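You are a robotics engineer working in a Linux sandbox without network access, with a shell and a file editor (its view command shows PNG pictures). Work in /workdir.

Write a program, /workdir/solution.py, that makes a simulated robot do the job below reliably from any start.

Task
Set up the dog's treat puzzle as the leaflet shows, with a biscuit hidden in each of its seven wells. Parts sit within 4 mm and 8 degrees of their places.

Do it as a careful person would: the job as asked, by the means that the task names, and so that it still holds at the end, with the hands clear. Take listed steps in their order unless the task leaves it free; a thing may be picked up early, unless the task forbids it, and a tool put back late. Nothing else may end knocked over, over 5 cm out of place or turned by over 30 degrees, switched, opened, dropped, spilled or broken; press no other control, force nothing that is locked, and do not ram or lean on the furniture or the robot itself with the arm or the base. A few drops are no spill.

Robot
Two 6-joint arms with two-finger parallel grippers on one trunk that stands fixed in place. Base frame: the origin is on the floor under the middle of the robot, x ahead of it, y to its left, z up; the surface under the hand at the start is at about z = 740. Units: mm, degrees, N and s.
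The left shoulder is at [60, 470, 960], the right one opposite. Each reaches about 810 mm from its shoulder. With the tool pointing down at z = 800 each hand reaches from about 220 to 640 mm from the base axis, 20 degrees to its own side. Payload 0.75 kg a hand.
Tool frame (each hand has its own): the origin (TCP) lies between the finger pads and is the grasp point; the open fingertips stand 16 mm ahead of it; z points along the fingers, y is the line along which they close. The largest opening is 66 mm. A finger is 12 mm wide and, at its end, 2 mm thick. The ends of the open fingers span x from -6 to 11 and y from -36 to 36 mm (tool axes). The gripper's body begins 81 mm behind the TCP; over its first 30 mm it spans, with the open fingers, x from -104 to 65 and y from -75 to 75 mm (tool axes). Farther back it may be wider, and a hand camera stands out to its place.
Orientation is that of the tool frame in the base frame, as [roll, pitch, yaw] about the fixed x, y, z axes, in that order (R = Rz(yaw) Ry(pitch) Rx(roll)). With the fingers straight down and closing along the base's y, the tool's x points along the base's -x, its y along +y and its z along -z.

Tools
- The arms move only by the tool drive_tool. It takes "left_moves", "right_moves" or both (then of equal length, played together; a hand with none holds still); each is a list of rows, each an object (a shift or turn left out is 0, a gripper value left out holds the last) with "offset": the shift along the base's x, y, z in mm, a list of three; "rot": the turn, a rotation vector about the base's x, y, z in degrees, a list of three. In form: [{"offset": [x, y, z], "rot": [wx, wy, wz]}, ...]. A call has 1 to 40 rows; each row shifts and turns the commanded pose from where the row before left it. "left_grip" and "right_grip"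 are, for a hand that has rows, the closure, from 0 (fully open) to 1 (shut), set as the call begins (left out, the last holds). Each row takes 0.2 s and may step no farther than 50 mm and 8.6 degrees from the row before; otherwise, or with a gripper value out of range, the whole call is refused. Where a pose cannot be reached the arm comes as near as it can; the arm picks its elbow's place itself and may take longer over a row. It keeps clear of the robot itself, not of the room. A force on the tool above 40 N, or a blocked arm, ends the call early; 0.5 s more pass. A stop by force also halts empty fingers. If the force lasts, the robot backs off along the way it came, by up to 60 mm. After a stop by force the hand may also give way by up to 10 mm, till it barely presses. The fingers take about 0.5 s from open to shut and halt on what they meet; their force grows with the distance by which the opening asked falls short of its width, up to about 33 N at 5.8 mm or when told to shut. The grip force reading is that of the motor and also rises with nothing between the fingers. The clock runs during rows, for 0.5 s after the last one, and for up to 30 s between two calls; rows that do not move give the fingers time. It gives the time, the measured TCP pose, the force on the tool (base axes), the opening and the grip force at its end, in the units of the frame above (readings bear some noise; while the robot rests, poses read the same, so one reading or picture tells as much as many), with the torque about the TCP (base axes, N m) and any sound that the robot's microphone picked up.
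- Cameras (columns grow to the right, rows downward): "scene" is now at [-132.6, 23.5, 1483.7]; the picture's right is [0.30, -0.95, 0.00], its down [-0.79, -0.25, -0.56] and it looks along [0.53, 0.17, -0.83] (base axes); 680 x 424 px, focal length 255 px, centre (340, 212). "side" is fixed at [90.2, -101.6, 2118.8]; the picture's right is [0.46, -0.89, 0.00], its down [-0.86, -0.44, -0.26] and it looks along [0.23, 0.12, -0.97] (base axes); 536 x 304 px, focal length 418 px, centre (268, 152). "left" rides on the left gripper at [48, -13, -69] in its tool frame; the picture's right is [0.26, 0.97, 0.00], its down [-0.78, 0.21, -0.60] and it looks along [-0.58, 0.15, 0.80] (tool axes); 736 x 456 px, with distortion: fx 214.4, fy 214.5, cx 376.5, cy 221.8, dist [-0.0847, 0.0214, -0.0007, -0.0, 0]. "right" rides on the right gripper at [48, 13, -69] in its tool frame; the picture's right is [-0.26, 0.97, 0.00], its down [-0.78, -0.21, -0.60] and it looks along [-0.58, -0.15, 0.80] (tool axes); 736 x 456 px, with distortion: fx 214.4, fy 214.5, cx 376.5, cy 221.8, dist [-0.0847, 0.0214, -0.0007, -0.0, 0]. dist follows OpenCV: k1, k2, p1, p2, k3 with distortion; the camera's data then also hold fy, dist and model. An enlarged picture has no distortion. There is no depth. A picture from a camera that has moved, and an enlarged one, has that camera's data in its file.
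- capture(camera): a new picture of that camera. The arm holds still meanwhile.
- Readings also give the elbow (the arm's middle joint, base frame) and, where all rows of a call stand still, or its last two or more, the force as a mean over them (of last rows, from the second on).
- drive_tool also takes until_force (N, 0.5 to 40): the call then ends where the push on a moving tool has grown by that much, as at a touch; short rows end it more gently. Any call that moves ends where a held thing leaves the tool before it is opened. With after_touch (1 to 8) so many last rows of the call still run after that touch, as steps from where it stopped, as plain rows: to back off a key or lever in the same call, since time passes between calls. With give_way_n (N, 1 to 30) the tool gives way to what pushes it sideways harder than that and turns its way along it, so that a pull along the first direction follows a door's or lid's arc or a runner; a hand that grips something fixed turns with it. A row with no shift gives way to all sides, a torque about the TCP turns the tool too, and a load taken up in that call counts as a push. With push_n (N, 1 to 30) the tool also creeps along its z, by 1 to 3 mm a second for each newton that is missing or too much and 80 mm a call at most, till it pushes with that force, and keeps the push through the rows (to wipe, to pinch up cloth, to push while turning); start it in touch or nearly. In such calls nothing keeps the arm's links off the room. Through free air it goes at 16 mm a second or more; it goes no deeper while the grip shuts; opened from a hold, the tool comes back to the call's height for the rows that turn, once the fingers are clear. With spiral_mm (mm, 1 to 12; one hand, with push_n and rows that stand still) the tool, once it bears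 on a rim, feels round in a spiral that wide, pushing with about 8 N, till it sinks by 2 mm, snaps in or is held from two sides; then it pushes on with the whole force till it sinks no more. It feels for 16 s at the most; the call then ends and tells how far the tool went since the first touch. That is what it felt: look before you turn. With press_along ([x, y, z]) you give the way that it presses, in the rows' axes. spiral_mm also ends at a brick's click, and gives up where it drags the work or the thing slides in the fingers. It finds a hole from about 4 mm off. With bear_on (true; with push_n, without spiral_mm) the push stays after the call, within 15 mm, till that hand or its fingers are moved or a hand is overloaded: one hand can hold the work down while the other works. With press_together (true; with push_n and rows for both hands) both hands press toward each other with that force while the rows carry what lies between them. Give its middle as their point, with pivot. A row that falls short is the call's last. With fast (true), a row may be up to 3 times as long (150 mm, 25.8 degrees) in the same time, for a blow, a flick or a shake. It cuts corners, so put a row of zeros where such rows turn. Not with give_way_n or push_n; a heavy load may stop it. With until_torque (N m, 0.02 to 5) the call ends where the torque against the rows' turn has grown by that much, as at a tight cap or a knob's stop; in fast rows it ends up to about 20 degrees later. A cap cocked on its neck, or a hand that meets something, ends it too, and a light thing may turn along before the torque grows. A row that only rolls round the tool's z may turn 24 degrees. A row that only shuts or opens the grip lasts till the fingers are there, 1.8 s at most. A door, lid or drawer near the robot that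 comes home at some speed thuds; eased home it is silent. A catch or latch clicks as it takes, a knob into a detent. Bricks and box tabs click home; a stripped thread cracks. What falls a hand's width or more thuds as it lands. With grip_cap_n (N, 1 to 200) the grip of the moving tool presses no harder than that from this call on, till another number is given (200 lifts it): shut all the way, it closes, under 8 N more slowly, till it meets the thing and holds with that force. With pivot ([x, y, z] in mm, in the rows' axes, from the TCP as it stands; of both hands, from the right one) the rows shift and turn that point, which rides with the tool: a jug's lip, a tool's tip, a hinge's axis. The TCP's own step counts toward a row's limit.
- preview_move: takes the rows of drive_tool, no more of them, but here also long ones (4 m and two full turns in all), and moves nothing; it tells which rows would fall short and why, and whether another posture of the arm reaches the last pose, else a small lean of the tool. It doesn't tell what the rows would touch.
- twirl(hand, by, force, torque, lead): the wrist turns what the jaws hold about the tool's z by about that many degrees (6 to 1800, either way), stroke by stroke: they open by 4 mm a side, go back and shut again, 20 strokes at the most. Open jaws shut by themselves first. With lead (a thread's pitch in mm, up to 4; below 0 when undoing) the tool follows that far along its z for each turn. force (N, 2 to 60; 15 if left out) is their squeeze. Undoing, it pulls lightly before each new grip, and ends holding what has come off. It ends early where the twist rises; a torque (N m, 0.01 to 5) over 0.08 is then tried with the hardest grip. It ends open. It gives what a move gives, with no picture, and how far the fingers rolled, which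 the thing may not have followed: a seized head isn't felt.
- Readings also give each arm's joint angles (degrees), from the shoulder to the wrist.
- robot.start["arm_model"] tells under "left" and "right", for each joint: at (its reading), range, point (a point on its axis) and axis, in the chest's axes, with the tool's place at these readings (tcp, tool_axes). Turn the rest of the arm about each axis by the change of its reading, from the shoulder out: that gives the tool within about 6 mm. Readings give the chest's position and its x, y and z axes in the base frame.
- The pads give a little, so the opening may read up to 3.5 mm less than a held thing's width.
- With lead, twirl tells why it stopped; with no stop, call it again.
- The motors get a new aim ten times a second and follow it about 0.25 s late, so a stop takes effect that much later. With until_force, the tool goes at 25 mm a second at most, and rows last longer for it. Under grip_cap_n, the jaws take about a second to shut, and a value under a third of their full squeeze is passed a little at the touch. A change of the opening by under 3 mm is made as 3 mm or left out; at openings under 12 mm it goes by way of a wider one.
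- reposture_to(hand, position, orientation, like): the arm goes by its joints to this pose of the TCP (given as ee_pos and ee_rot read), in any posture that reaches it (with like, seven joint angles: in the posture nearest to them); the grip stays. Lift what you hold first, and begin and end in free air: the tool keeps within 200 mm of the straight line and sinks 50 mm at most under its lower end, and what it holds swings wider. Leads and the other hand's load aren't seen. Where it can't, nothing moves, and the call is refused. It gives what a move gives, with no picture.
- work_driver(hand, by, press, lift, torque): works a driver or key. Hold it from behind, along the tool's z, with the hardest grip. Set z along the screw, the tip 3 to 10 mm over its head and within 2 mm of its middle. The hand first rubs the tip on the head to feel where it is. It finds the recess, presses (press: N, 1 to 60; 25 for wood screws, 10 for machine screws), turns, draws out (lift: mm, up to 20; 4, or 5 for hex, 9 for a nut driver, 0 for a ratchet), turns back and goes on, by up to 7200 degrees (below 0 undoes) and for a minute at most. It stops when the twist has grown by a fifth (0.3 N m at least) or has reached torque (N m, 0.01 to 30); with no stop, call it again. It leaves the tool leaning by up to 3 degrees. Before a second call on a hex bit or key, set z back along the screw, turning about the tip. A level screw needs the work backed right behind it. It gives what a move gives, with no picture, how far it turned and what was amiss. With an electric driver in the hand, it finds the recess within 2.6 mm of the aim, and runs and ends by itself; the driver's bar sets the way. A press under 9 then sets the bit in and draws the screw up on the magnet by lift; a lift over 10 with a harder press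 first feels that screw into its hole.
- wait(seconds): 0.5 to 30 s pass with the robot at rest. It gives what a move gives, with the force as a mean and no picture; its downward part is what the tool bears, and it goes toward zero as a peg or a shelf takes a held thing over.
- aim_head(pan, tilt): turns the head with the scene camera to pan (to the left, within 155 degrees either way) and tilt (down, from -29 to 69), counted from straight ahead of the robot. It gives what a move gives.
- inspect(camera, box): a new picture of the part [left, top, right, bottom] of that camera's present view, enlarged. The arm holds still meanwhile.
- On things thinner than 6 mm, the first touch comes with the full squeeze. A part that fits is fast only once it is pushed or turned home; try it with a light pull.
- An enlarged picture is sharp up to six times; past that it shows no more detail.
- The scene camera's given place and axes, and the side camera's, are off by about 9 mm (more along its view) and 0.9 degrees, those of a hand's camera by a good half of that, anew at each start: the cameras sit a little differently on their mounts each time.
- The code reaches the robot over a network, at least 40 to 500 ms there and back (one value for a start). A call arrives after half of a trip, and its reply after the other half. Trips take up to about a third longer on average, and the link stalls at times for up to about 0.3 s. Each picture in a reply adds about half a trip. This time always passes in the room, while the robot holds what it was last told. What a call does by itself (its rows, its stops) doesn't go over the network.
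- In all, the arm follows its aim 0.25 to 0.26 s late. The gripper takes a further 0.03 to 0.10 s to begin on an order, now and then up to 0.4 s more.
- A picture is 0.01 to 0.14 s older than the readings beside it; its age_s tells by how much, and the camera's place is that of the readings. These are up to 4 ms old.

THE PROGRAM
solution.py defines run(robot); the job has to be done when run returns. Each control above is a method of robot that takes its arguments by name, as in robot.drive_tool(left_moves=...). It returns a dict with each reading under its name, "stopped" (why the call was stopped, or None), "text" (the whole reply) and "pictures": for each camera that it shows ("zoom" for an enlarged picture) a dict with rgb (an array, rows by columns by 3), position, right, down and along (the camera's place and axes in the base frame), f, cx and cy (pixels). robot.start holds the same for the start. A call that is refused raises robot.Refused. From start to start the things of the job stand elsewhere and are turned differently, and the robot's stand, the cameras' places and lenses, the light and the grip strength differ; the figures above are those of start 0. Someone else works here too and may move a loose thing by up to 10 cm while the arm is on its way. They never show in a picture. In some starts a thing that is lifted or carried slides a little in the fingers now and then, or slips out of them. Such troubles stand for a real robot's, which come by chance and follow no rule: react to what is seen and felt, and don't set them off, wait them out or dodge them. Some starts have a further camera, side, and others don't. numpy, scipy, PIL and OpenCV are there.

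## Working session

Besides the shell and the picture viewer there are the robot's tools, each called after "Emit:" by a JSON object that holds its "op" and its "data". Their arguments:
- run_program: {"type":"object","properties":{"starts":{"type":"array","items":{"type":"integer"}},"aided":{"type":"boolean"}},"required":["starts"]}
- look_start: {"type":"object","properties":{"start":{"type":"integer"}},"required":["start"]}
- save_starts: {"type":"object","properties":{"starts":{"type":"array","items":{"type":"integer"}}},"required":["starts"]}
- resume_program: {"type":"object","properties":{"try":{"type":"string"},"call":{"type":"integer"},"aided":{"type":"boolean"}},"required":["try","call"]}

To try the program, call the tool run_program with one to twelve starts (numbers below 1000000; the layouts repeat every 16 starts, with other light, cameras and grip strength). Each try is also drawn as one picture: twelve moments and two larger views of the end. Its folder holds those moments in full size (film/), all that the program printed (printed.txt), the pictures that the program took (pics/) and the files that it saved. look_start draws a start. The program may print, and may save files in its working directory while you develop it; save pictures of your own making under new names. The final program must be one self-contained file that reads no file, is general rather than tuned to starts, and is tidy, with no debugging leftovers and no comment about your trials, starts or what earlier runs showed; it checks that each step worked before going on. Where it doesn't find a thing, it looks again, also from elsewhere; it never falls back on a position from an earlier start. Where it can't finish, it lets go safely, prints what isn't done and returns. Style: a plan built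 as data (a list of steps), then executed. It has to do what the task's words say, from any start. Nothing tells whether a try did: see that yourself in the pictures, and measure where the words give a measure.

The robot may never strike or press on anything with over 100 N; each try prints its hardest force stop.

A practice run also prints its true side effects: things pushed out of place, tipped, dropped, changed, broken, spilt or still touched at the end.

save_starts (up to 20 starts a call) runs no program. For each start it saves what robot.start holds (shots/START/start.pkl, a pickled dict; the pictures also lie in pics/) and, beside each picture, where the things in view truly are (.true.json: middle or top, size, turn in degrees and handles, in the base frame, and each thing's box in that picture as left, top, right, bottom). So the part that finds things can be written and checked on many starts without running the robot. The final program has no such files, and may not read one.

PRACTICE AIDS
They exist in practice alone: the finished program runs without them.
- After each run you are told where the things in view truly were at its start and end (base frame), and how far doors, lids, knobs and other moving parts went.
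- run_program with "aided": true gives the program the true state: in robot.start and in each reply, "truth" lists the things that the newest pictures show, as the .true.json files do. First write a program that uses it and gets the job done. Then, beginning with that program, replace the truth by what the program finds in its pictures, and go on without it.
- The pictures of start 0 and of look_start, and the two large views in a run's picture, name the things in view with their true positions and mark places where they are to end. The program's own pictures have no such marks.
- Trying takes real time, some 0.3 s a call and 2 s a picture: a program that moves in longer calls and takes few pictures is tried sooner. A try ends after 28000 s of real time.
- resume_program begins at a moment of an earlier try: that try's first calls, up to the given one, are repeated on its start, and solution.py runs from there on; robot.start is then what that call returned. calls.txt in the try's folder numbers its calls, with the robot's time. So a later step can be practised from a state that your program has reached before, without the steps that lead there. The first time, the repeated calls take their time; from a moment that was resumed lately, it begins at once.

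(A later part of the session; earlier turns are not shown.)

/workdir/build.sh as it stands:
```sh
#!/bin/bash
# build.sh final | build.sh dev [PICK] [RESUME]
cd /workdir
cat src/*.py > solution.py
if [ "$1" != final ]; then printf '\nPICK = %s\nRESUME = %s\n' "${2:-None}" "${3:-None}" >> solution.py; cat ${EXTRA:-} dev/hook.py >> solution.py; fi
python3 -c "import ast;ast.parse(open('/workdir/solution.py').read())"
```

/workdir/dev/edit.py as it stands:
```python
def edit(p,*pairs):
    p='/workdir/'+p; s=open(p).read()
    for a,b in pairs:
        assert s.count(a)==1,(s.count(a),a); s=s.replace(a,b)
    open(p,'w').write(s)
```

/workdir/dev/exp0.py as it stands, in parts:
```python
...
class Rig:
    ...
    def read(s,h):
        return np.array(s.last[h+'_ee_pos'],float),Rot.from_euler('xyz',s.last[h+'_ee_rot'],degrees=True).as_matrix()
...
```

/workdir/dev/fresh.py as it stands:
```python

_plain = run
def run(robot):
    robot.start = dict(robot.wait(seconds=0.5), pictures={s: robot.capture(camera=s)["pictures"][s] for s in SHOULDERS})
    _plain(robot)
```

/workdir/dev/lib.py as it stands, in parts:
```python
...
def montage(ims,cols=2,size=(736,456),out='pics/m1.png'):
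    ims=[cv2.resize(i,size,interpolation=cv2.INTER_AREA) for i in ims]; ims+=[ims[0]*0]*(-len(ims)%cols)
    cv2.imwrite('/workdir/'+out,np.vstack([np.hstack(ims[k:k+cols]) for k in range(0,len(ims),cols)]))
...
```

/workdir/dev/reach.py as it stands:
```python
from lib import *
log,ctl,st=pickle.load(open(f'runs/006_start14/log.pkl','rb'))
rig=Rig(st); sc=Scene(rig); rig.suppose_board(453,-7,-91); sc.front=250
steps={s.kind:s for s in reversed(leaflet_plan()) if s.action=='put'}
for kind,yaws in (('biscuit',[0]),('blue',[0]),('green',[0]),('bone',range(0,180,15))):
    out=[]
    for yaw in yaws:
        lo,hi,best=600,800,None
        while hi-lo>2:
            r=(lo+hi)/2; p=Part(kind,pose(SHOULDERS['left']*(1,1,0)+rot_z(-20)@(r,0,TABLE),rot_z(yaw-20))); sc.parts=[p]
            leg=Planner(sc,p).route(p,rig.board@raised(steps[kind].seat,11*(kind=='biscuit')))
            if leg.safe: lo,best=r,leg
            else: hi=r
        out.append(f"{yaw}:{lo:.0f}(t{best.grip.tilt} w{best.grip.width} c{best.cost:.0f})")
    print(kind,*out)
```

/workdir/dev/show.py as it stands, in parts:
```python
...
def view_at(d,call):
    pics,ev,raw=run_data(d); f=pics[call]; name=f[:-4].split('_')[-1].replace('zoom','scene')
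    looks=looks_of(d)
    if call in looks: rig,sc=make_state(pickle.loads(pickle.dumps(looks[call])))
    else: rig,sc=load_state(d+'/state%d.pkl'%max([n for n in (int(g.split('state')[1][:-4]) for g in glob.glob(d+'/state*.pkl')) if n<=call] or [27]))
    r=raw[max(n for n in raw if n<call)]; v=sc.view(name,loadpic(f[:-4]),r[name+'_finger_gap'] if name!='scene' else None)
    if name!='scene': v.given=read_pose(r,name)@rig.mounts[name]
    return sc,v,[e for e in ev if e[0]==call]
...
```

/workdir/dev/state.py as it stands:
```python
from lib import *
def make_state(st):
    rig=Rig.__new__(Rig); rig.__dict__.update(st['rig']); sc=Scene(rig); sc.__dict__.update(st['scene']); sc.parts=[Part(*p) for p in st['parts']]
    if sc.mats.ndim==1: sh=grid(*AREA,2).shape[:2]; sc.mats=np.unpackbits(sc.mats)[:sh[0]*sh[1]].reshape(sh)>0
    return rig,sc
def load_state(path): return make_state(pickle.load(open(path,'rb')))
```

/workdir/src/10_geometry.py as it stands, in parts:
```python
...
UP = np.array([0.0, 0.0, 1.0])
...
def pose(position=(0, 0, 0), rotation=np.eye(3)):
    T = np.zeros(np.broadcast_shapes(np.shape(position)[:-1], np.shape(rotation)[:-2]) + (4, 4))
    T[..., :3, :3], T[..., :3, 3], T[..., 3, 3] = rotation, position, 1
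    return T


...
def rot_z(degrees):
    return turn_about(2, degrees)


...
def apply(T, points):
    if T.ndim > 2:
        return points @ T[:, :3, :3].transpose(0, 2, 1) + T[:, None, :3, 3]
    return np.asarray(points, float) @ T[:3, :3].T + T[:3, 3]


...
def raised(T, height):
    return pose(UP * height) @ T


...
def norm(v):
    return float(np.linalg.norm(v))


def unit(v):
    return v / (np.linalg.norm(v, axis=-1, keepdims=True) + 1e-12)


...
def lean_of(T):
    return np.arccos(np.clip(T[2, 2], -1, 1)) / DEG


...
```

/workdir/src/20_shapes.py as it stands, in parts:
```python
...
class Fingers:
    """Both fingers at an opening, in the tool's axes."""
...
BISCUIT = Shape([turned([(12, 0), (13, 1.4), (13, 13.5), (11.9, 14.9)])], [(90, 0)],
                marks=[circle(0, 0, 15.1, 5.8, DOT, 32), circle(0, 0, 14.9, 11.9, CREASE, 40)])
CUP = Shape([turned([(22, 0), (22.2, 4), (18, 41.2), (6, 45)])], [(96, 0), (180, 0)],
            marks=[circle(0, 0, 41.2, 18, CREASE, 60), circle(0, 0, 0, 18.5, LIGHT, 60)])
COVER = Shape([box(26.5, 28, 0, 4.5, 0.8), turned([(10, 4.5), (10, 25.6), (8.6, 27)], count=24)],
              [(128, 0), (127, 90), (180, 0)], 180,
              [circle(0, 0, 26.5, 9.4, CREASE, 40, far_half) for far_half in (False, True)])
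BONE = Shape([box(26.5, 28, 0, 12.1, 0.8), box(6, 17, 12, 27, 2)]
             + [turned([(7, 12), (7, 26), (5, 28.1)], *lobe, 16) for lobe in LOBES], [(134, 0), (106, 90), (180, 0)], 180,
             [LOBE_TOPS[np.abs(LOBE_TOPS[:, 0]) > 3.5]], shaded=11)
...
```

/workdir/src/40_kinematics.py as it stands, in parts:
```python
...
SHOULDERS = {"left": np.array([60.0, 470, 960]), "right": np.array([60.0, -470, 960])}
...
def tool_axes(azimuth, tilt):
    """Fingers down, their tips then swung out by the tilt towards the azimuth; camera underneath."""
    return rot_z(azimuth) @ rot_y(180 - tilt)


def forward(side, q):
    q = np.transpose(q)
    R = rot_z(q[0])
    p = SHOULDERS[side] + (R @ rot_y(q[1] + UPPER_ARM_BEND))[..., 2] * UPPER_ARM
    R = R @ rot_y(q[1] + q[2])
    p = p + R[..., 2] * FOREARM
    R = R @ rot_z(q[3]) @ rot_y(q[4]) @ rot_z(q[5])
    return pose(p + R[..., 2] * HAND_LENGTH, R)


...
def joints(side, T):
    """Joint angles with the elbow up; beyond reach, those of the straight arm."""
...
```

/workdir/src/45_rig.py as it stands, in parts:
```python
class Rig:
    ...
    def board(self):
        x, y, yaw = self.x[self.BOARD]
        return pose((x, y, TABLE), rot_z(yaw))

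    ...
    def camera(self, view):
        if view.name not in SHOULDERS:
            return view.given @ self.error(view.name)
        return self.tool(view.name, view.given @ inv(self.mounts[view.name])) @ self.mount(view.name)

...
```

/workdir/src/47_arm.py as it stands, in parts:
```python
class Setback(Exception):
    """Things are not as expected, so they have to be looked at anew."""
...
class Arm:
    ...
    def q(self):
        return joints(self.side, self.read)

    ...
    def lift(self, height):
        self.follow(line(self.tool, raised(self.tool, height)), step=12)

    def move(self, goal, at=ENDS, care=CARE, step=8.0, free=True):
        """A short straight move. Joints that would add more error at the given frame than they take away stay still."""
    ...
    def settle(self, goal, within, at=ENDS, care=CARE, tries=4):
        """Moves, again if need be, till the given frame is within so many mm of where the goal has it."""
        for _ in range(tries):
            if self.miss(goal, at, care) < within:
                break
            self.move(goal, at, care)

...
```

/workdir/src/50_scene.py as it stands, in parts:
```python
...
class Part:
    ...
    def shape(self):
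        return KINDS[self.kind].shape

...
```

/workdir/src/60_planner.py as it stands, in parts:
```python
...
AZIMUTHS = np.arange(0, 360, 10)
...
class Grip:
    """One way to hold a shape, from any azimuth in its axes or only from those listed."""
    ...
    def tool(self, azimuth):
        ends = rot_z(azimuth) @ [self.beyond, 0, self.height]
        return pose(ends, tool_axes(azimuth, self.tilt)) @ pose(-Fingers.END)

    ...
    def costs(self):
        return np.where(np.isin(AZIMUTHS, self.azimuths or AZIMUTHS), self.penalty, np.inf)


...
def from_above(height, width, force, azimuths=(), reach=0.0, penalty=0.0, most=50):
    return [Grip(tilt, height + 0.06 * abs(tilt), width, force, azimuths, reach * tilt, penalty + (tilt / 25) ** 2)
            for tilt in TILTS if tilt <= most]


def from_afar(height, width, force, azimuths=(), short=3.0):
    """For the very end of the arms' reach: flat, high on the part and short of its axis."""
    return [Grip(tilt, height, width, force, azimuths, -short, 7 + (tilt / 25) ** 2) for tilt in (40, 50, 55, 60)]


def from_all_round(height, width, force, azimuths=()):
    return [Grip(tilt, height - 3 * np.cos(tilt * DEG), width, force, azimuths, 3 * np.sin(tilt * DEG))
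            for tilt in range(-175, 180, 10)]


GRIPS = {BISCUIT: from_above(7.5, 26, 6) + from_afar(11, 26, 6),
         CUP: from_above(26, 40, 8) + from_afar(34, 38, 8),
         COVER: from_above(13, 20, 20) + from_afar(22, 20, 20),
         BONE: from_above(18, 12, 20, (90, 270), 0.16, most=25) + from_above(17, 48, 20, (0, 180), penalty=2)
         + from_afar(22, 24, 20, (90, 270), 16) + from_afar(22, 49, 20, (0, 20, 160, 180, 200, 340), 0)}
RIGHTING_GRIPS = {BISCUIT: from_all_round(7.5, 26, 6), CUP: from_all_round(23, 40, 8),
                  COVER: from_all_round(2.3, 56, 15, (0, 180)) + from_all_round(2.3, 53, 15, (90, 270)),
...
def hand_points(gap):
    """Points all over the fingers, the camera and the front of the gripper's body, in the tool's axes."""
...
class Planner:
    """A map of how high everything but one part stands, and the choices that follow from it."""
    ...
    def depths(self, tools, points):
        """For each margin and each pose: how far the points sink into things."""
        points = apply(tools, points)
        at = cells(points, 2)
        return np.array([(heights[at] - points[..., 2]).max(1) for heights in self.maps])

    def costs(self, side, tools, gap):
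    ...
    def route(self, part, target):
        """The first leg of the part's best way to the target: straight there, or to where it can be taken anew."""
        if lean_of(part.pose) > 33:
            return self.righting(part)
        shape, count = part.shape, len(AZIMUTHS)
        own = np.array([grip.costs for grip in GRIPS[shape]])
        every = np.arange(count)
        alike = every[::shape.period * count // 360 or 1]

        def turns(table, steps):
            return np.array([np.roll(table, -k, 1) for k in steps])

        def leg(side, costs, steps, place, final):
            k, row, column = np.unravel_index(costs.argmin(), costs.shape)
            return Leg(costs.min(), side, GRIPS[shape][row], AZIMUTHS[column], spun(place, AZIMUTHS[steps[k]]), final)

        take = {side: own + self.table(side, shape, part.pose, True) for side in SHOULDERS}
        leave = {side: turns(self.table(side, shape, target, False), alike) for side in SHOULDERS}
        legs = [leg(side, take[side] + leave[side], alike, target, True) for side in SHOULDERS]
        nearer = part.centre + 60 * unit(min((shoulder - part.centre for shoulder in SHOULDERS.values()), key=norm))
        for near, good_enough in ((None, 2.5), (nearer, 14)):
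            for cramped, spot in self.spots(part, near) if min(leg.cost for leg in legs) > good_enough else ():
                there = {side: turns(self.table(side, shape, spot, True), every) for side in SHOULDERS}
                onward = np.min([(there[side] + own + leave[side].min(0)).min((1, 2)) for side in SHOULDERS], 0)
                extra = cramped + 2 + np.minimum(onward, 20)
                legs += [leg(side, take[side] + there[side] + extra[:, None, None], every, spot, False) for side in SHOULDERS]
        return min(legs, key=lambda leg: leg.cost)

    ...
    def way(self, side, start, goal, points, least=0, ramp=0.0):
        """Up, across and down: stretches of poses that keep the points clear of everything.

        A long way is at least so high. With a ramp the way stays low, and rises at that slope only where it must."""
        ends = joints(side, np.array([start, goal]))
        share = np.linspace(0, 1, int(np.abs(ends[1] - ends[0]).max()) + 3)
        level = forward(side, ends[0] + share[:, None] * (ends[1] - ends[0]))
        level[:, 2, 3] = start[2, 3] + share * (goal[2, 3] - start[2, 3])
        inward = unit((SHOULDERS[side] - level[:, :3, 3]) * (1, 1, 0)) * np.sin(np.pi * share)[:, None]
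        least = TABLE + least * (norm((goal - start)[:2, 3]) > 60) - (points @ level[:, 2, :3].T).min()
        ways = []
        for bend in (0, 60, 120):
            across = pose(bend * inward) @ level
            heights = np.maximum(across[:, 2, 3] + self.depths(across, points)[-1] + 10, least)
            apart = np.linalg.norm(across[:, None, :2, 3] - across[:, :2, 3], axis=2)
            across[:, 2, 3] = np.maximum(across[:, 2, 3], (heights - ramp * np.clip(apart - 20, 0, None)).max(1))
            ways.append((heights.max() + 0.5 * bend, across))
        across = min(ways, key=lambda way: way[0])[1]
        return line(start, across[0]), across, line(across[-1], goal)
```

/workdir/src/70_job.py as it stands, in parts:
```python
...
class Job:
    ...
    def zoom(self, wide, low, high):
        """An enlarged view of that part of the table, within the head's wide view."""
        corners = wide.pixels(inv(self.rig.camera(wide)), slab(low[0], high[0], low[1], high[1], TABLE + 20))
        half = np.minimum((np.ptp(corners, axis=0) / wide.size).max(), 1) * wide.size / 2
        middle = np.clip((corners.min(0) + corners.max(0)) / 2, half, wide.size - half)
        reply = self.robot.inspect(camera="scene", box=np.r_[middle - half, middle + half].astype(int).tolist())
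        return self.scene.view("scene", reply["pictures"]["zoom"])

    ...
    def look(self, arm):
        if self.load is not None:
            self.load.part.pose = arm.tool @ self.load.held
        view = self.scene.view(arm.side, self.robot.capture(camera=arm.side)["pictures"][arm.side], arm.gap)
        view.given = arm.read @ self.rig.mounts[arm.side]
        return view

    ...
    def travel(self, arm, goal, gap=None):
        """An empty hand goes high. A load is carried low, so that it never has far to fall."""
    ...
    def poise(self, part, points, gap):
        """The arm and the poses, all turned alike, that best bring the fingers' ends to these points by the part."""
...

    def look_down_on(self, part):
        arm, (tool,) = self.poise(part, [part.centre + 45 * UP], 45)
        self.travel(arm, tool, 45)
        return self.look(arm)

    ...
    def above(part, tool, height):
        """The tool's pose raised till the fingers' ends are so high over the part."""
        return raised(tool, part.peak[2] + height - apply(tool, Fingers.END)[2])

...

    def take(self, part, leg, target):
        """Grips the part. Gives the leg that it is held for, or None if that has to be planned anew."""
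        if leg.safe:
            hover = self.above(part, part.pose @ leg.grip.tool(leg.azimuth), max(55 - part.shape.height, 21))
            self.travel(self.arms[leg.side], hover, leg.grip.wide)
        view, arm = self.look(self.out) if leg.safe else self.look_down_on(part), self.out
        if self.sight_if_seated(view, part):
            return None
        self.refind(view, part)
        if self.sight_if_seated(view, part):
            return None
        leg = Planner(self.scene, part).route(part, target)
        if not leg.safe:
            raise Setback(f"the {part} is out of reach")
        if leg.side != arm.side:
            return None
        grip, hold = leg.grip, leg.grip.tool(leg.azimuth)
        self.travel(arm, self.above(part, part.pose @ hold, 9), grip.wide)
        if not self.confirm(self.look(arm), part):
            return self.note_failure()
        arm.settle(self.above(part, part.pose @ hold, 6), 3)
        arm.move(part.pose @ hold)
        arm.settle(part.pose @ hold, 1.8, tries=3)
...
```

```bash
cd /workdir && grep -v "^\[[0-9]*\]   board" runs/030_start116/dev.txt | cut -c1-200 | sed -n 10,34p; cat > /tmp/t.py <<'EOF'
import sys; sys.path.insert(0,'/workdir/dev')
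from state import *
f=sorted(glob.glob('runs/030_start116/state*.pkl'),key=lambda f:int(f.split('state')[1][:-4]))[0]; print(f)
rig,sc=load_state(f); p=[p for p in sc.parts if p.kind=='blue'][0]; print(p.pose[:3,3],norm((p.pose[:3,3]-SHOULDERS['left'])[:2]),'board',rig.x[:3],'joints',rig.x[21:27],'leaflet',sc.leaflet[:2])
P=Planner(sc,p)
for g in GRIPS[COVER][-6:]:
    T=p.pose@g.tool(AZIMUTHS); q=joints('left',T); k=q[:,1].argmin()
    print(g.tilt,g.height,'q',q[k].round(1),'depth',P.depths(T[k:k+1],hand_points(g.wide)).T,'cost',P.costs('left',T,g.wide).min())
print([ (j['range'],j['at']) for j in pickle.load(open('shots/121/start.pkl','rb'))['arm_model']['left']['joints']] if 0 else str(pickle.load(open('shots/121/start.pkl','rb'))['arm_model']['left'])[:900])
EOF
python3 /tmp/t.py
```

```text
[25]   follow right [ 526.3 -150.9  865. ] -> [-0.9 -0.  -0.  -0.3 -0.1  0.2] q [ 35.  50.  49.  -0.  81. -49.]
[27]   follow right [ 526.3 -150.9  865. ] -> [-0.  -0.5 -2.5 -0.   0.2 -0.2] q [35. 50. 48.  0. 81. 52.]
[29]   follow right [ 542.7 -139.6  865. ] -> [-1.9 -0.1 -0.3 -0.1 -0.2  0.3] q [35. 34. 81. -0. 35.  1.]
[30] STEP 0 put the blue cover to (80.3, -43.0) on the board t 432 cpu 13 real 71
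[30] TAKE blue 0.89 at [-219.9  165.8   -1.9] lean 0.9 yaw -76.9 left tilt -20 cost inf final True
[30] SETBACK the blue cover is out of reach
[30] NOTE failure
[31]   gap 66.0 -> 66.0 force 0.0 moved [-0.1  0.   0.3]
[32]   follow right [ 541.  -139.   870.1] -> [-0.2  0.2 -1.8 -0.1  0.2  0.1] q [35. 34. 81. -0. 36.  1.]
[33]   gap 66.0 -> 66.0 force 0.0 moved [ 0.4 -0.   0.8]
[34]   follow right [ 260. -520. 1020.] -> [-1.  -1.8  0.  -0.2 -0.3  0. ] q [-14. -29. 125.  -0.  83. -13.]
[35] reposture [ 0.   0.3 -0.5  0.   0.3 -0.2] time_s: 444.3 | left_ee_pos: [247.7, 520.5, 1015.5] | left_ee_rot: [-179.9, -2.4, 178.3] | left_wrist_force: [2.3, 0.5, -0.1] | left_moment: [0.01, -0.03
[43] SURVEY 11 front 348.0 [('red', 0.94), ('bon', 0.91), ('blu', 0.89), ('yel', 0.8), ('ora', 0.79), ('gre', 0.78), ('ora', 0.76), ('gre', 0.74), ('bis', 0.52), ('bis', 0.5), ('bis', 0.45)]
[43] STEP 0 put the blue cover to (80.3, -43.0) on the board t 447 cpu 22 real 97
[43] TAKE blue 0.89 at [-228.9  154.6   -1.9] lean 1.2 yaw -76.9 left tilt -20 cost inf final True
[43] SETBACK the blue cover is out of reach
[43] NOTE failure
[51] SURVEY 11 front 348.0 [('red', 0.94), ('bon', 0.89), ('blu', 0.89), ('yel', 0.81), ('ora', 0.79), ('gre', 0.78), ('ora', 0.77), ('gre', 0.71), ('bis', 0.52), ('bis', 0.48), ('bis', 0.45)]
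[51] STEP 0 put the blue cover to (80.3, -43.0) on the board t 459 cpu 31 real 115
[51] TAKE blue 0.89 at [-228.9  154.5   -1.8] lean 1.4 yaw -76.9 left tilt -20 cost inf final True
[51] SETBACK the blue cover is out of reach
[51] NOTE failure
[59] SURVEY 11 front 348.0 [('red', 0.94), ('bon', 0.9), ('blu', 0.89), ('yel', 0.81), ('ora', 0.79), ('ora', 0.77), ('gre', 0.76), ('gre', 0.72), ('bis', 0.55), ('bis', 0.52), ('bis', 0.45)]
[59] STEP 0 put the blue cover to (80.3, -43.0) on the board t 470 cpu 40 real 133
[59] TAKE blue 0.89 at [-228.9  154.5   -1.9] lean 1.3 yaw -76.9 left tilt -20 cost inf final True
runs/030_start116/state30.pkl
[732.69  90.53 738.1 ] 772.3358239321052 board [ 562.53 -126.05  -91.14] joints [-0.55  0.18 -0.6  -0.52 -1.74 -1.53] leaflet [[ 824.67   92.76  740.  ]
 [ 747.33 -334.76  740.  ]]
45 15.7 q [ -32.3   82.    11.3   13.9  130.3 -159.1] depth [[117.   127.48 143.2 ]] cost inf
50 16.0 q [ -30.8   82.8   11.3    7.4  136.  -169.5] depth [[151.92 162.4  178.12]] cost inf
40 22 q [ -33.5   80.8   11.3   18.2  124.3 -149.8] depth [[67.56 78.04 93.75]] cost inf
50 22 q [ -32.6   82.4   11.3   16.1  134.6 -157.9] depth [[141.72 152.2  167.91]] cost inf
55 22 q [-29.7  78.7  25.2   2.6  21.8  -3.9] depth [[13.12 15.12 18.12]] cost inf
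60 22 q [-29.7  75.5  34.9   6.2  10.3  -7.5] depth [[23.01 25.01 28.01]] cost inf
{'at': [43.31, 19.32, 0.01, 82.38, 0.08, 78.95, 43.19], 'range': [[-175.0, 175.0], [-104.0, 70.0], [0.0, 0.0], [2.0, 178.0], [-175.0, 175.0], [-105.0, 126.0], [-175.0, 175.0]], 'point': [[60.0, 470.0, -48.0], [60.0, 470.0, 0.0], [60.0, 470.0, 0.0], [173.1, 363.4, 263.4], [315.6, 229.0, 222.8], [386.8, 161.8, 202.6], [385.9, 162.5, 97.8]], 'axis': [[0.0, 0.0, -1.0], [0.686, 0.7276, 0.0], [0.0, 0.0, 0.0], [0.686, 0.7276, 0.0], [-0.7125, 0.6717, 0.2028], [0.6858, 0.7278, -0.0014], [0.0092, -0.0067, 0.9999]], 'slides': [False, False, False, False, False, False, False], 'tcp': [385.1, 163.2, 2.8], 'tool_axes': [[-1.0, 0.0011, 0.0085], [0.0012, 1.0, 0.0067], [-0.0085, 0.0067, -0.9999]]}
```

```bash
cd /workdir && cat > /tmp/t.py <<'EOF'
import sys; sys.path.insert(0,'/workdir/dev')
from state import *
rig,sc=load_state('runs/030_start116/state43.pkl'); p=[p for p in sc.parts if p.kind=='blue'][0]; print(p.pose[:3,3],norm((p.pose[:3,3]-SHOULDERS['left'])[:2]),'board',rig.x[:3],'joints',rig.x[21:27],'leaflet',sc.leaflet[:2])
P=Planner(sc,p)
for g in GRIPS[COVER][-3:]:
    T=p.pose@g.tool(AZIMUTHS); q=joints('left',T); k=np.where(q[:,4]<90,q[:,1],999).argmin()
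    print(g.tilt,g.height,'q',q[k].round(1),'depth',P.depths(T[k:k+1],hand_points(g.wide)).T,'cost',P.costs('left',T,g.wide).min())
for tilt in (45,50):
    T=pose((p.centre+45*UP)[None],tool_axes(AZIMUTHS,tilt))@pose(-Fingers.END); q=joints('left',T); k=np.where(q[:,4]<90,q[:,1],999).argmin(); print(tilt,q[k].round(1),P.costs('left',T,45).min())
print(Counter(round(max(r[3][s+'_joint angles'][1] for s in SHOULDERS)) for f in glob.glob('runs/01[348]*/raw.pkl') for r in pickle.load(open(f,'rb')) or [] if 'left_joint angles' in r[3] and max(r[3][s+'_joint angles'][1] for s in SHOULDERS)>63))
EOF
python3 /tmp/t.py
```

```text
[721.29  99.88 738.15] 757.8221202358498 board [ 562.55 -126.22  -91.04] joints [-0.55  0.18 -0.59 -0.52 -1.74 -1.53] leaflet [[ 822.86  114.72  740.  ]
 [ 737.14 -326.72  740.  ]]
50 22 q [-29.5  75.1  29.3   2.2  26.7  -3.1] depth [[-14.79   4.73   7.73]] cost inf
55 22 q [-29.5  71.8  39.1   4.2  15.3  -5.2] depth [[-6.17 14.61 17.61]] cost inf
60 22 q [-29.6  70.4  45.2  12.6   5.7 -13.6] depth [[ 2.6 24.5 27.5]] cost inf
45 [-40.6  80.2  11.3  45.   89.3 -91.5] inf
50 [-29.   72.   31.4  -1.7  26.6   2.1] inf
Counter({64: 23, 63: 8, 65: 7, 66: 2, 68: 2, 67: 1})
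```

```bash
cd /workdir && cat > /tmp/e.py <<'EOF'
import sys; sys.path.insert(0,'/workdir/dev')
from edit import edit
edit('src/40_kinematics.py',
('''def forward(side, q):''','''def inward(point):
    """The level direction from the point to the nearer shoulder."""
    return unit(min(((shoulder - point) * (1, 1, 0) for shoulder in SHOULDERS.values()), key=norm))


def forward(side, q):'''))
edit('src/60_planner.py',
('''def from_afar(height, width, force, azimuths=(), short=3.0):
    """For the very end of the arms' reach: flat, high on the part and short of its axis."""
    return [Grip(tilt, height, width, force, azimuths, -short, 7 + (tilt / 25) ** 2) for tilt in (40, 50, 55, 60)]


''',''),
('''GRIPS = {BISCUIT: from_above(7.5, 26, 6) + from_afar(11, 26, 6),
         CUP: from_above(26, 40, 8) + from_afar(34, 38, 8),
         COVER: from_above(13, 20, 20) + from_afar(22, 20, 20),
         BONE: from_above(18, 12, 20, (90, 270), 0.16, most=25) + from_above(17, 48, 20, (0, 180), penalty=2)
         + from_afar(22, 24, 20, (90, 270), 16) + from_afar(22, 49, 20, (0, 20, 160, 180, 200, 340), 0)}
''','''AT_ARMS_LENGTH = [Grip(tilt, 33, 38, 8, beyond=-6, penalty=12) for tilt in (50, 55)]     # high on a cup, short of its axis
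GRIPS = {BISCUIT: from_above(7.5, 26, 6), CUP: from_above(26, 40, 8) + AT_ARMS_LENGTH, COVER: from_above(13, 20, 20),
         BONE: from_above(18, 12, 20, (90, 270), 0.16, most=25) + from_above(17, 48, 20, (0, 180), penalty=2)}
'''),
('''        nearer = part.centre + 60 * unit(min((shoulder - part.centre for shoulder in SHOULDERS.values()), key=norm))
        for near, good_enough in ((None, 2.5), (nearer, 14)):
''','''        for near, good_enough in ((None, 2.5), (part.centre + 60 * inward(part.centre), 14)):
'''),
('''        inward = unit((SHOULDERS[side] - level[:, :3, 3]) * (1, 1, 0)) * np.sin(np.pi * share)[:, None]
''','''        bow = unit((SHOULDERS[side] - level[:, :3, 3]) * (1, 1, 0)) * np.sin(np.pi * share)[:, None]
'''),
('pose(bend * inward)','pose(bend * bow)'))
edit('src/70_job.py',
('''    def look_down_on(self, part):
        arm, (tool,) = self.poise(part, [part.centre + 45 * UP], 45)
''','''    def look_down_on(self, part, short=0):
        arm, (tool,) = self.poise(part, [part.centre + 45 * UP + short * inward(part.centre)], 45)
'''),
('''self.look(self.out) if leg.safe else self.look_down_on(part), self.out''','''self.look(self.out) if leg.safe else self.look_down_on(part, 35), self.out'''),
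('''        if not leg.safe:
            raise Setback(f"the {part} is out of reach")
        if leg.side''','''        if not leg.safe:
            return self.draw_in(part)
        if leg.side'''),
('''    def take(self, part, leg, target):''','''    def draw_in(self, part):
        """Draws a flat part that no grip reaches nearer, with the shut fingers lightly on its near edge."""
        if part.shape is CUP or lean_of(part.pose) > 15:
            raise Setback(f"the {part} is out of reach")
        base, pull = part.shape.solids[0], 45 * inward(part.centre)
        top = apply(part.pose, base[base[:, 2] == base[:, 2].max()] * (0.75, 0.75, 1))
        edge = top[(top @ pull).argmax()] + 4 * UP
        arm, (start, end) = self.poise(part, [edge, edge + pull], 0)
        self.travel(arm, self.above(part, start, 9), 0)
        arm.settle(raised(start, 6), 2)
        arm.move(raised(start, -4), free=False)
        arm.move(raised(end, -7), step=4, free=False)
        arm.lift(35)
        part.pose = pose(pull) @ part.pose

    def take(self, part, leg, target):'''))
EOF
python3 /tmp/e.py; grep -n "inward" src/*.py | cut -c1-110; grep -n -A8 "^def box" src/*.py; EXTRA=dev/fresh.py ./build.sh dev "(7, 8)"
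```

```text
src/40_kinematics.py:14:def inward(point):
src/60_planner.py:168:        for near, good_enough in ((None, 2.5), (part.centre + 60 * inward(part.centre), 
src/60_planner.py:181:            # A hand tilts inward best near its shoulder and outward best far from it; a
src/70_job.py:265:        arm, (tool,) = self.poise(part, [part.centre + 45 * UP + short * inward(part.centre)
src/70_job.py:297:        base, pull = part.shape.solids[0], 45 * inward(part.centre)
src/20_shapes.py:30:def box(half_x, half_y, low, high, bevel=0.0):
src/20_shapes.py-31-    signs = np.array(list(itertools.product((-1, 1), repeat=3)))
src/20_shapes.py-32-    half = np.array([half_x, half_y, (high - low) / 2])
src/20_shapes.py-33-    return np.vstack([signs * (half - bevel * (1 - axis)) for axis in np.eye(3)]) + UP * (high + low) / 2
src/20_shapes.py-34-
src/20_shapes.py-35-
src/20_shapes.py-36-class Board:
src/20_shapes.py-37-    """The puzzle board: x runs along the track to its open end, y from the track to the ringed wells."""
src/20_shapes.py-38-
```

Emit:
{"op": "resume_program", "data": {"try": "025_start116", "call": 152, "aided": true}}

```text
start 116: the program ran to its end; ended at 906 s after 217 calls; force stops 0; side effects: none; picture: runs/031_start116/film.png
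truly, at the start (base frame, mm): dog puzzle board middle [561.0, -120.0, 759.0], turned -91.0 degrees; round dog biscuit middle [456.0, -577.0, 747.0], turned 113.0 degrees; round dog biscuit middle [631.0, -626.0, 747.0], turned -8.0 degrees; round dog biscuit middle [446.0, -357.0, 754.0], turned -34.0 degrees; round dog biscuit middle [408.0, -163.0, 747.0], turned -165.0 degrees; round dog biscuit middle [502.0, -380.0, 754.0], turned 90.0 degrees; round dog biscuit middle [648.0, -286.0, 754.0], turned 116.0 degrees; round dog biscuit middle [474.0, -488.0, 752.0], turned 84.0 degrees; blue sliding cover middle [725.0, 202.0, 753.0], turned 13.0 degrees; red sliding cover middle [587.0, 82.0, 760.0], turned -3.0 degrees; yellow sliding cover middle [421.0, 98.0, 760.0], turned 29.0 degrees; bone stop block middle [540.0, 195.0, 761.0], turned -90.0 degrees; green hiding cup middle [624.0, 310.0, 762.0], turned 159.0 degrees; orange hiding cup middle [479.0, 321.0, 762.0], turned 21.0 degrees; orange hiding cup middle [385.0, -350.0, 762.0], turned 89.0 degrees; green hiding cup middle [655.0, -458.0, 769.0], turned -61.0 degrees
truly, at the end (base frame, mm): dog puzzle board middle [561.0, -120.0, 759.0], turned -91.0 degrees; round dog biscuit middle [517.0, -147.0, 757.0], turned 151.0 degrees; round dog biscuit middle [518.0, -40.0, 757.0], turned 15.0 degrees; round dog biscuit middle [605.0, -217.0, 757.0], turned -15.0 degrees; round dog biscuit middle [606.0, -153.0, 757.0], turned -159.0 degrees; round dog biscuit middle [518.0, -93.0, 757.0], turned 83.0 degrees; round dog biscuit middle [608.0, -25.0, 757.0], turned 104.0 degrees; round dog biscuit middle [606.0, -89.0, 757.0], turned -168.0 degrees; blue sliding cover middle [717.0, 106.0, 753.0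], turned 12.0 degrees; red sliding cover middle [583.0, 83.0, 760.0], turned -3.0 degrees; yellow sliding cover middle [417.0, 99.0, 760.0], turned 29.0 degrees; bone stop block middle [536.0, 196.0, 761.0], turned -90.0 degrees; green hiding cup middle [624.0, 310.0, 762.0], turned 159.0 degrees; orange hiding cup middle [479.0, 321.0, 762.0], turned 21.0 degrees; orange hiding cup middle [385.0, -350.0, 762.0], turned 89.0 degrees; green hiding cup middle [655.0, -458.0, 769.0], turned -61.0 degrees
Setback: the blue cover is out of reach
Setback: the blue cover is out of reach
Setback: the blue cover is out of reach
Setback: the blue cover is out of reach
Setback: the blue cover is out of reach
Setback: the blue cover is out of reach
Setback: the blue cover is out of reach
Setback: the blue cover is out of reach
Setback: the blue cover is out of reach
Setback: the blue cover is out of reach
Setback: the blue cover is out of reach
Setback: the blue cover is out of reach
Stopped: no way was found to put the blue cover to (80.3, -43.0) on the board. Not done: put the blue cover to (80.3, -43.0) on the board; slide the blue cover to (-81.0, -43.0) on the board
```

```bash
cd /workdir && grep -v "^\[[0-9]*\]   board" runs/031_start116/dev.txt | cut -c1-190 | sed -n 13,52p
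```

```text
[27]   follow right [ 526.4 -151.1  865. ] -> [ 0.4 -1.7  1.2 -0.2 -0.3  0.2] q [35. 49. 49. -0. 81. 51.]
[29]   follow right [ 542.9 -139.8  865. ] -> [-1.1  0.9 -1.5 -0.   0.2  0.1] q [35. 35. 81.  0. 36.  1.]
[30] STEP 0 put the blue cover to (80.3, -43.0) on the board t 431 cpu 12 real 70
[30] TAKE blue 0.89 at [-220.   165.1   -1.9] lean 0.9 yaw -76.8 left tilt -20 cost inf final True
[31]   follow right [ 260. -520. 1020.] -> [ 1.1 -1.7  0.8 -0.1  0.  -0. ] q [-14. -29. 125.  -0.  83. -13.]
[32]   follow left [694.3 112.4 797.8] -> [-2.3 -1.5 -1.3  0.3  0.4  0.1] q [-29.  64.  48.  -0.  21.   2.]
[33]   found blue 0.77 at [-229.1  155.2    0.1] lean 0.1 yaw -76.4 true [-228.7  152.    -0.5] tilt 0 yaw -77
[33] SETBACK the blue cover is out of reach
[33] NOTE failure
[34]   gap 52.1 -> 52.1 force 0.0 moved [-0.1 -0.7 -0.1]
[35]   follow left [691.9 110.1 850. ] -> [-0.9 -0.7  0.9 -0.4 -0.1 -0.1] q [-29.  58.  49.  -1.  25.   3.]
[36]   gap 66.0 -> 66.0 force 0.1 moved [ 0.  -0.3  0.7]
[37]   follow left [ 260.  520. 1020.] -> [ 0.8  1.2  1.4  0.2  0.  -0.2] q [ 15. -29. 125.   1.  86.  16.]
[38] reposture [-0.1  0.  -0.3 -0.2 -0.1  0. ] time_s: 463.4 | left_ee_pos: [258.3, 520.7, 1018.7] | left_ee_rot: [179.9, -0.4, -179.9] | left_wrist_force: [-1.6, 0.9, 1.6] | left_moment: [0
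[46] SURVEY 10 front 350.0 [('red', 0.95), ('blu', 0.89), ('bon', 0.87), ('ora', 0.8), ('gre', 0.79), ('yel', 0.79), ('ora', 0.79), ('gre', 0.76), ('bis', 0.55), ('bis', 0.45)]
[46] STEP 0 put the blue cover to (80.3, -43.0) on the board t 466 cpu 24 real 114
[46] TAKE blue 0.89 at [-228.9  154.8   -2. ] lean 0.9 yaw -76.9 left tilt -20 cost inf final True
[47]   follow left [685.3 122.2 798.5] -> [-0.9 -0.7 -2.2  0.2  0.4 -0.1] q [-26.  64.  46. -20.  30.  29.]
[48]   found blue 0.77 at [-227.4  155.9    0.8] lean 0.1 yaw -76.6 true [-228.7  152.    -0.5] tilt 0 yaw -77
[48] SETBACK the blue cover is out of reach
[48] NOTE failure
[49]   gap 52.1 -> 52.1 force 0.1 moved [ 0.4 -0.8  1.1]
[50]   follow left [684.8 120.7 850. ] -> [-0.6 -0.4 -0.1  0.2  0.4 -0.2] q [-26.  59.  45. -17.  36.  26.]
[51]   gap 66.0 -> 66.0 force 0.1 moved [ 0.6 -0.7  3.8]
[52]   follow left [ 260.  520. 1020.] -> [ 0.  -0.9  0.7  0.2 -0.6 -0.2] q [ 14. -30. 126.   1.  85.  15.]
[53] reposture [ 0.   0.2 -0.8 -0.2 -0.3  0. ] time_s: 499.3 | left_ee_pos: [255.5, 519.6, 1016.8] | left_ee_rot: [-180.0, -0.9, 180.0] | left_wrist_force: [-4.6, -0.9, -2.4] | left_moment: 
[61] SURVEY 11 front 350.0 [('red', 0.95), ('blu', 0.89), ('bon', 0.88), ('gre', 0.79), ('ora', 0.78), ('ora', 0.78), ('yel', 0.78), ('gre', 0.75), ('bis', 0.55), ('bis', 0.52), ('bis', 0.46
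[61]   TUMBLED biscuit 0.52 at [ 24.4 -61.3  35.4] lean 42.9 yaw -88.9 true [ 27.8 -43.5   9.6] tilt 0
[61] STEP 0 put the blue cover to (80.3, -43.0) on the board t 502 cpu 35 real 151
[61] TAKE blue 0.89 at [-228.9  154.7   -1.9] lean 0.9 yaw -77.0 left tilt -20 cost inf final True
[62]   follow left [682.4 118.6 797.7] -> [-0.5 -0.5 -0.9  0.   0.3 -0.2] q [-34.  63.  49.  44.  29. -55.]
[63]   found blue 0.83 at [-231.1  155.8    0.9] lean 0.1 yaw -76.3 true [-228.7  152.    -0.5] tilt 0 yaw -77
[63] SETBACK the blue cover is out of reach
[63] NOTE failure
[64]   gap 52.1 -> 52.1 force 0.0 moved [ 0.2 -0.8  0.1]
[65]   follow left [682.1 117.3 850. ] -> [ 0.  -0.4 -0.7  0.2  0.   0.3] q [-34.  58.  49.  38.  33. -49.]
[66]   gap 66.0 -> 66.0 force 0.0 moved [ 0.  -0.1  0.6]
[67]   follow left [ 260.  520. 1020.] -> [-1.5  0.   0.1  0.1 -0.6  0.3] q [ 15. -30. 126.   1.  85.  15.]
[68] reposture [-0.1  0.2 -0.9 -0.2 -0.3 -0.3] time_s: 535.8 | left_ee_pos: [255.1, 519.8, 1016.0] | left_ee_rot: [-179.9, -1.0, 179.8] | left_wrist_force: [-5.5, 0.0, -1.9] | left_moment: [
[76] SURVEY 11 front 350.0 [('red', 0.95), ('blu', 0.88), ('bon', 0.87), ('ora', 0.81), ('yel', 0.8), ('ora', 0.79), ('gre', 0.79), ('gre', 0.75), ('bis', 0.53), ('bis', 0.52), ('bis', 0.45)
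```

```bash
cd /workdir && grep -E "move |REPLY|  gap 0" runs/031_start116/dev.txt | cut -c1-190 | head -14; cat > /tmp/t.py <<'EOF'
import sys; sys.path.insert(0,'/workdir/dev')
from show import *
sc,v,ev=view_at('runs/031_start116',33); e=[e for e in ev if e[2]=='blue'][-1]; p=[p for p in sc.parts if p.kind=='blue'][0]; p.pose=sc.rig.camera(v)@e[3]
print(p.pose[:3,3],norm((p.pose[:3,3]-SHOULDERS['left'])[:2]))
base,pull=p.shape.solids[0],45*inward(p.centre); top=apply(p.pose,base[base[:,2]==base[:,2].max()]*(.75,.75,1)); edge=top[(top@pull).argmax()]+4*UP
print(edge,norm((edge-SHOULDERS['left'])[:2])); P=Planner(sc,p)
for tilt in (35,40,45,50):
  for pt in (edge,edge+pull):
    T=pose(pt[None],tool_axes(AZIMUTHS,tilt))@pose(-Fingers.END); q=joints('left',T); k=33; print(tilt,q[k].round(1),P.depths(T[k:k+1],hand_points(0)).T,P.costs('left',T,0).min())
montage([v.rgb[...,::-1],cv2.imread(sorted(glob.glob('runs/031_start116/pics/*zoom.png'))[-1])],2,(560,347))
EOF
python3 /tmp/t.py
```

```text
[80]   move left [ -0.8   0.1 -22.1  -0.1   0.2   0.2] -> [-0.7 -0.7  0.9 -0.2 -0.1 -0.1] F [-3.3  2.   2.5]
[81]   move left [  0.7   0.7 -10.9   0.2   0.1   0.1] -> [ 0.4 -0.2  2.5 -0.3 -0.9 -0. ] F [-6.8  4.7  5. ]
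[82]   move left [-39.7  22.2  -5.5   0.3   0.9   0. ] -> [ 3.1 -0.9  7.6 -0.4 -0.8 -0.2] F [ 9.3 -6.1 -3.4]
[147]   move left [  1.2   0.1 -20.6  -0.1  -0.1  -0. ] -> [-0.4 -0.4  0.9 -0.1 -0.7 -0.2] F [-10.7   7.7   3.5]
[148]   move left [  0.4   0.4 -10.9   0.1   0.7   0.2] -> [ 0.7 -1.4  3.4 -0.6 -1.4 -0. ] F [-2.3  1.8  2.6]
[149]   move left [-40.   23.4  -6.4   0.6   1.4   0. ] -> [ 2.2 -1.3  8.  -0.3 -0.7 -0.1] F [ 7.5 -6.3 -4. ]Traceback (most recent call last):
  File "/tmp/t.py", line 3, in <module>
    sc,v,ev=view_at('runs/031_start116',33); e=[e for e in ev if e[2]=='blue'][-1]; p=[p for p in sc.parts if p.kind=='blue'][0]; p.pose=sc.rig.camera(v)@e[3]
            ~~~~~~~^^^^^^^^^^^^^^^^^^^^^^^^
  File "/workdir/dev/show.py", line 13, in view_at
    pics,ev,raw=run_data(d); f=pics[call]; name=f[:-4].split('_')[-1].replace('zoom','scene')
                               ~~~~^^^^^^
KeyError: 33
```

View /workdir/pics/m1.png

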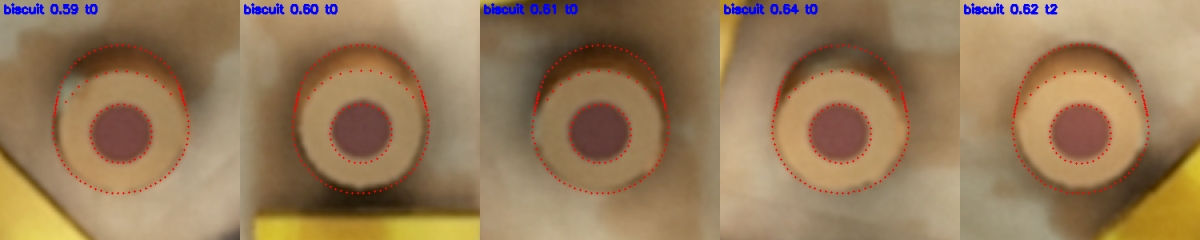

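```bash
cd /workdir && cat > /tmp/t.py <<'EOF'
import sys; sys.path.insert(0,'/workdir/dev')
from state import *
rig,sc=load_state('runs/031_start116/state46.pkl'); p=[p for p in sc.parts if p.kind=='blue'][0]; p.pose=rig.board@pose((-229.1,155.2,.1),rot_z(-76.4))
print(p.pose[:3,3],norm((p.pose[:3,3]-SHOULDERS['left'])[:2]))
base,pull=p.shape.solids[0],45*inward(p.centre); top=apply(p.pose,base[base[:,2]==base[:,2].max()]*(.75,.75,1)); edge=top[(top@pull).argmax()]+4*UP
print(edge,norm((edge-SHOULDERS['left'])[:2])); P=Planner(sc,p)
for tilt in (40,45,50):
  for pt in (edge,edge+pull):
    T=pose(pt[None],tool_axes(AZIMUTHS,tilt))@pose(-Fingers.END); q=joints('left',T); k=33; print(tilt,q[k].round(1),P.depths(T[k:k+1],hand_points(0)).T,P.costs('left',T,0).min())
L=sorted(glob.glob('runs/031_start116/pics/*left.png')); Z=sorted(glob.glob('runs/031_start116/pics/*zoom.png'))
montage([cv2.imread(L[-1]),cv2.imread(Z[-1])],2,(560,347))
EOF
python3 /tmp/t.py; grep -E "^\[(7[7-9]|8[0-4])\]" runs/031_start116/dev.txt | cut -c1-170
```

```text
[722.47 100.07 740.1 ] 758.7574519348043
[699.23 115.81 748.6 ] 730.799072249947
40 [-28.8  73.3  30.8  -1.4  35.9   2. ] [[-6.09 -4.09 -1.09]] inf
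40 [-28.7  59.3  59.9  -2.3  20.9   3.1] [[ 0.91  2.91 14.34]] 11.123647065731355
45 [-28.7  69.1  42.   -2.2  23.9   2.9] [[-5.84 -3.84 -0.84]] 7.591326514177863
45 [-28.7  58.   65.5  -4.6  11.6   5.4] [[ 8.58 10.58 22.77]] 16.009989724950064
50 [-28.7  67.   49.3  -4.2  13.8   4.9] [[-2.01 -0.01  2.99]] 7.183199813844986
50 [-28.7  57.4  69.9 -20.8   2.9  21.6] [[18.41 20.41 31.27]] 25.929641932382925
[77]   follow left [685.6 124.  797.6] -> [-2.7  0.3 -3.2  0.2  0.2 -0. ] q [-23.  64.  49. -45.  30.  61.]
[78]   found blue 0.79 at [-227.9  155.4    2.5] lean 0.2 yaw -76.9 true [-228.7  152.    -0.5] tilt 0 yaw -77
[79]   follow left [692.  117.5 791.6] -> [ 0.8 -0.1  0.5  0.1 -0.2 -0.2] q [-31.  66.  42.  17.  31. -21.]
[80]   move left [ -0.8   0.1 -22.1  -0.1   0.2   0.2] -> [-0.7 -0.7  0.9 -0.2 -0.1 -0.1] F [-3.3  2.   2.5]
[81]   move left [  0.7   0.7 -10.9   0.2   0.1   0.1] -> [ 0.4 -0.2  2.5 -0.3 -0.9 -0. ] F [-6.8  4.7  5. ]
[82]   move left [-39.7  22.2  -5.5   0.3   0.9   0. ] -> [ 3.1 -0.9  7.6 -0.4 -0.8 -0.2] F [ 9.3 -6.1 -3.4]
[83]   follow left [655.8 138.6 799.7] -> [ 0.3 -0.9  0.7 -0.1 -0.1  0.2] q [-31.  54.  65.  29.  19. -34.]
[83] TOOK None
[83] STEP 0 put the blue cover to (80.3, -43.0) on the board t 572 cpu 49 real 211
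[83] TAKE blue 0.79 at [-249.1  115.8    2.5] lean 0.2 yaw -76.9 left tilt 45 cost 15.8 final False
[84]   follow left [678.  126.9 810.6] -> [-0.2  0.3 -1.6 -0.   0.3 -0. ] q [-24.  61.  48. -32.  34.  46.]
```

View /workdir/pics/m1.png

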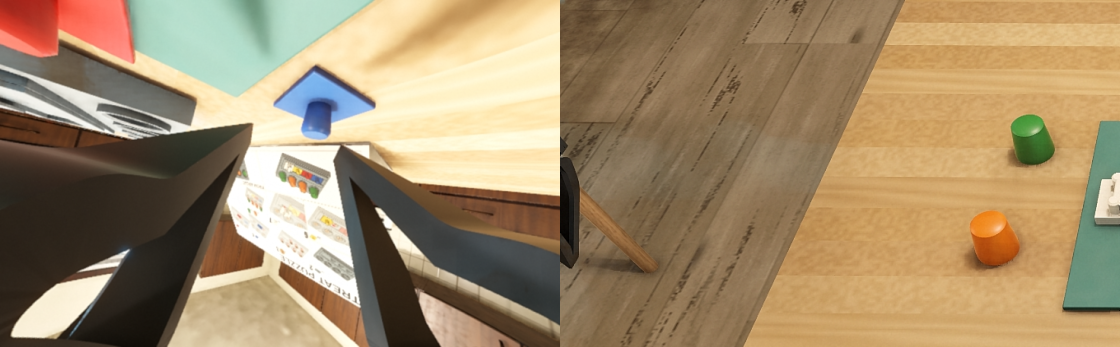

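```bash
cd /workdir && cat > /tmp/e.py <<'EOF'
import sys,re; sys.path.insert(0,'/workdir/dev')
from edit import edit
s=open('/workdir/src/70_job.py').read(); a=s.index('    def draw_in('); b=s.index('    def take(self')
edit('src/70_job.py',(s[a:b],''),('            return self.draw_in(part)\n','            raise Setback(f"the {part} is out of reach")\n'))
s=open('/workdir/src/60_planner.py').read(); a=s.index('AT_ARMS_LENGTH = '); b=s.index('RIGHTING_GRIPS = ')
edit('src/60_planner.py',(s[a:b],'''GRIPS = {BISCUIT: from_above(7.5, 26, 6) + from_afar(10, 26, 6, 4),
         CUP: from_above(26, 40, 8) + from_afar(33, 38, 8, 6),
         COVER: from_above(13, 20, 20) + from_afar(21, 20, 20, 4),
         BONE: from_above(18, 12, 20, (90, 270), 0.16, most=25) + from_above(17, 48, 20, (0, 180), penalty=2)
         + from_afar(22, 24, 20, 17, (90, 270))}
'''),
('''def from_all_round(height''','''def from_afar(height, width, force, short, azimuths=()):
    """For the very end of the arms' reach: flat, high on the part and short of its axis."""
    return [Grip(tilt, height, width, force, azimuths, -short, 7 + (tilt / 25) ** 2) for tilt in (40, 50, 55)]


def from_all_round(height'''))
EOF
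python3 /tmp/e.py; cat dev/topple.py; python3 dev/reach.py
```

```text
# ================================================================ DEV: drop parts on purpose
TOPPLE = [("biscuit", 90), ("green", 100), None, ("green", 178), ("biscuit", 178), None]
def _topple(job, kind, lean):
    best = []
    for part in [p for p in job.scene.loose if p.kind == kind and (lean_of(p.pose) > 60) == (lean > 170) and not getattr(p, 'used', 0)]:
        pl = Planner(job.scene, part)
        for side, shoulder in SHOULDERS.items():
            outward = unit((part.centre - shoulder) * (1, 1, 0))
            spots = pl.spots(part, shoulder + 460 * outward)[:3]
            for grip in (RIGHTING_GRIPS if lean > 170 else GRIPS)[part.shape]:
                if part.shape is BONE and grip.width < 20: continue
                tools = part.pose @ grip.tool(AZIMUTHS)
                take = grip.costs + pl.costs(side, tools, grip.wide) + (lean > 170) * (tools[:, 2, 1] / 0.12) ** 2
                az = AZIMUTHS[take.argmin()]
                if take.min() > 25: continue
                for sign, (cramped, spot), h in itertools.product((-1, 1), spots, (2, 25, 50)):
                    targets = laid(part.shape, spot[:3, 3] + UP * h, rot_z(AZIMUTHS) @ rot_y(sign * lean) @ rot_z(-az))
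                    c = take.min() + pl.costs(side, targets @ grip.tool(az), grip.loose) + 3 * cramped + h / 8
                    best.append((Leg(c.min(), side, grip, az, targets[c.argmin()], False), part))
    if not best: return _log('TOPPLE none', kind)
    leg, part = min(best, key=lambda x: x[0].cost)
    _log('TOPPLE', kind, lean, leg.cost, leg.side, leg.grip.tilt, Part(kind, leg.target).bottom)
    if leg.cost > 35: return
    route = Planner.route; Planner.route = lambda *a: leg
    try:
        for _ in range(2):
            if job.take(part, leg, None): break
        else: return
    finally: Planner.route = route
    job.set_down(leg.target @ inv(job.load.held), Part(kind, leg.target).bottom); part.used = 1
_stock = Job.take_stock
def _first_stock(self):
    Job.take_stock = _stock; _stock(self); kinds = set()
    for todo in TOPPLE:
        if todo is None:
            self.scene.fallen |= kinds; self.scene.failures.clear(); _stock(self); continue
        kinds.add(todo[0])
        try: _topple(self, *todo)
        except Setback: self.clear_hands()
Job.take_stock = _first_stock
biscuit 0:745(t50 w26 c22)
blue 0:752(t55 w20 c20)
green 0:758(t55 w38 c19)
bone 0:745(t50 w48 c13) 15:738(t50 w48 c12) 30:717(t50 w48 c12) 45:697(t55 w24 c19) 60:734(t55 w24 c19) 75:759(t55 w24 c19) 90:762(t50 w24 c18) 105:759(t55 w24 c19) 120:734(t55 w24 c19) 135:697(t55 w24 c19) 150:717(t50 w48 c12) 165:738(t50 w48 c12)
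```

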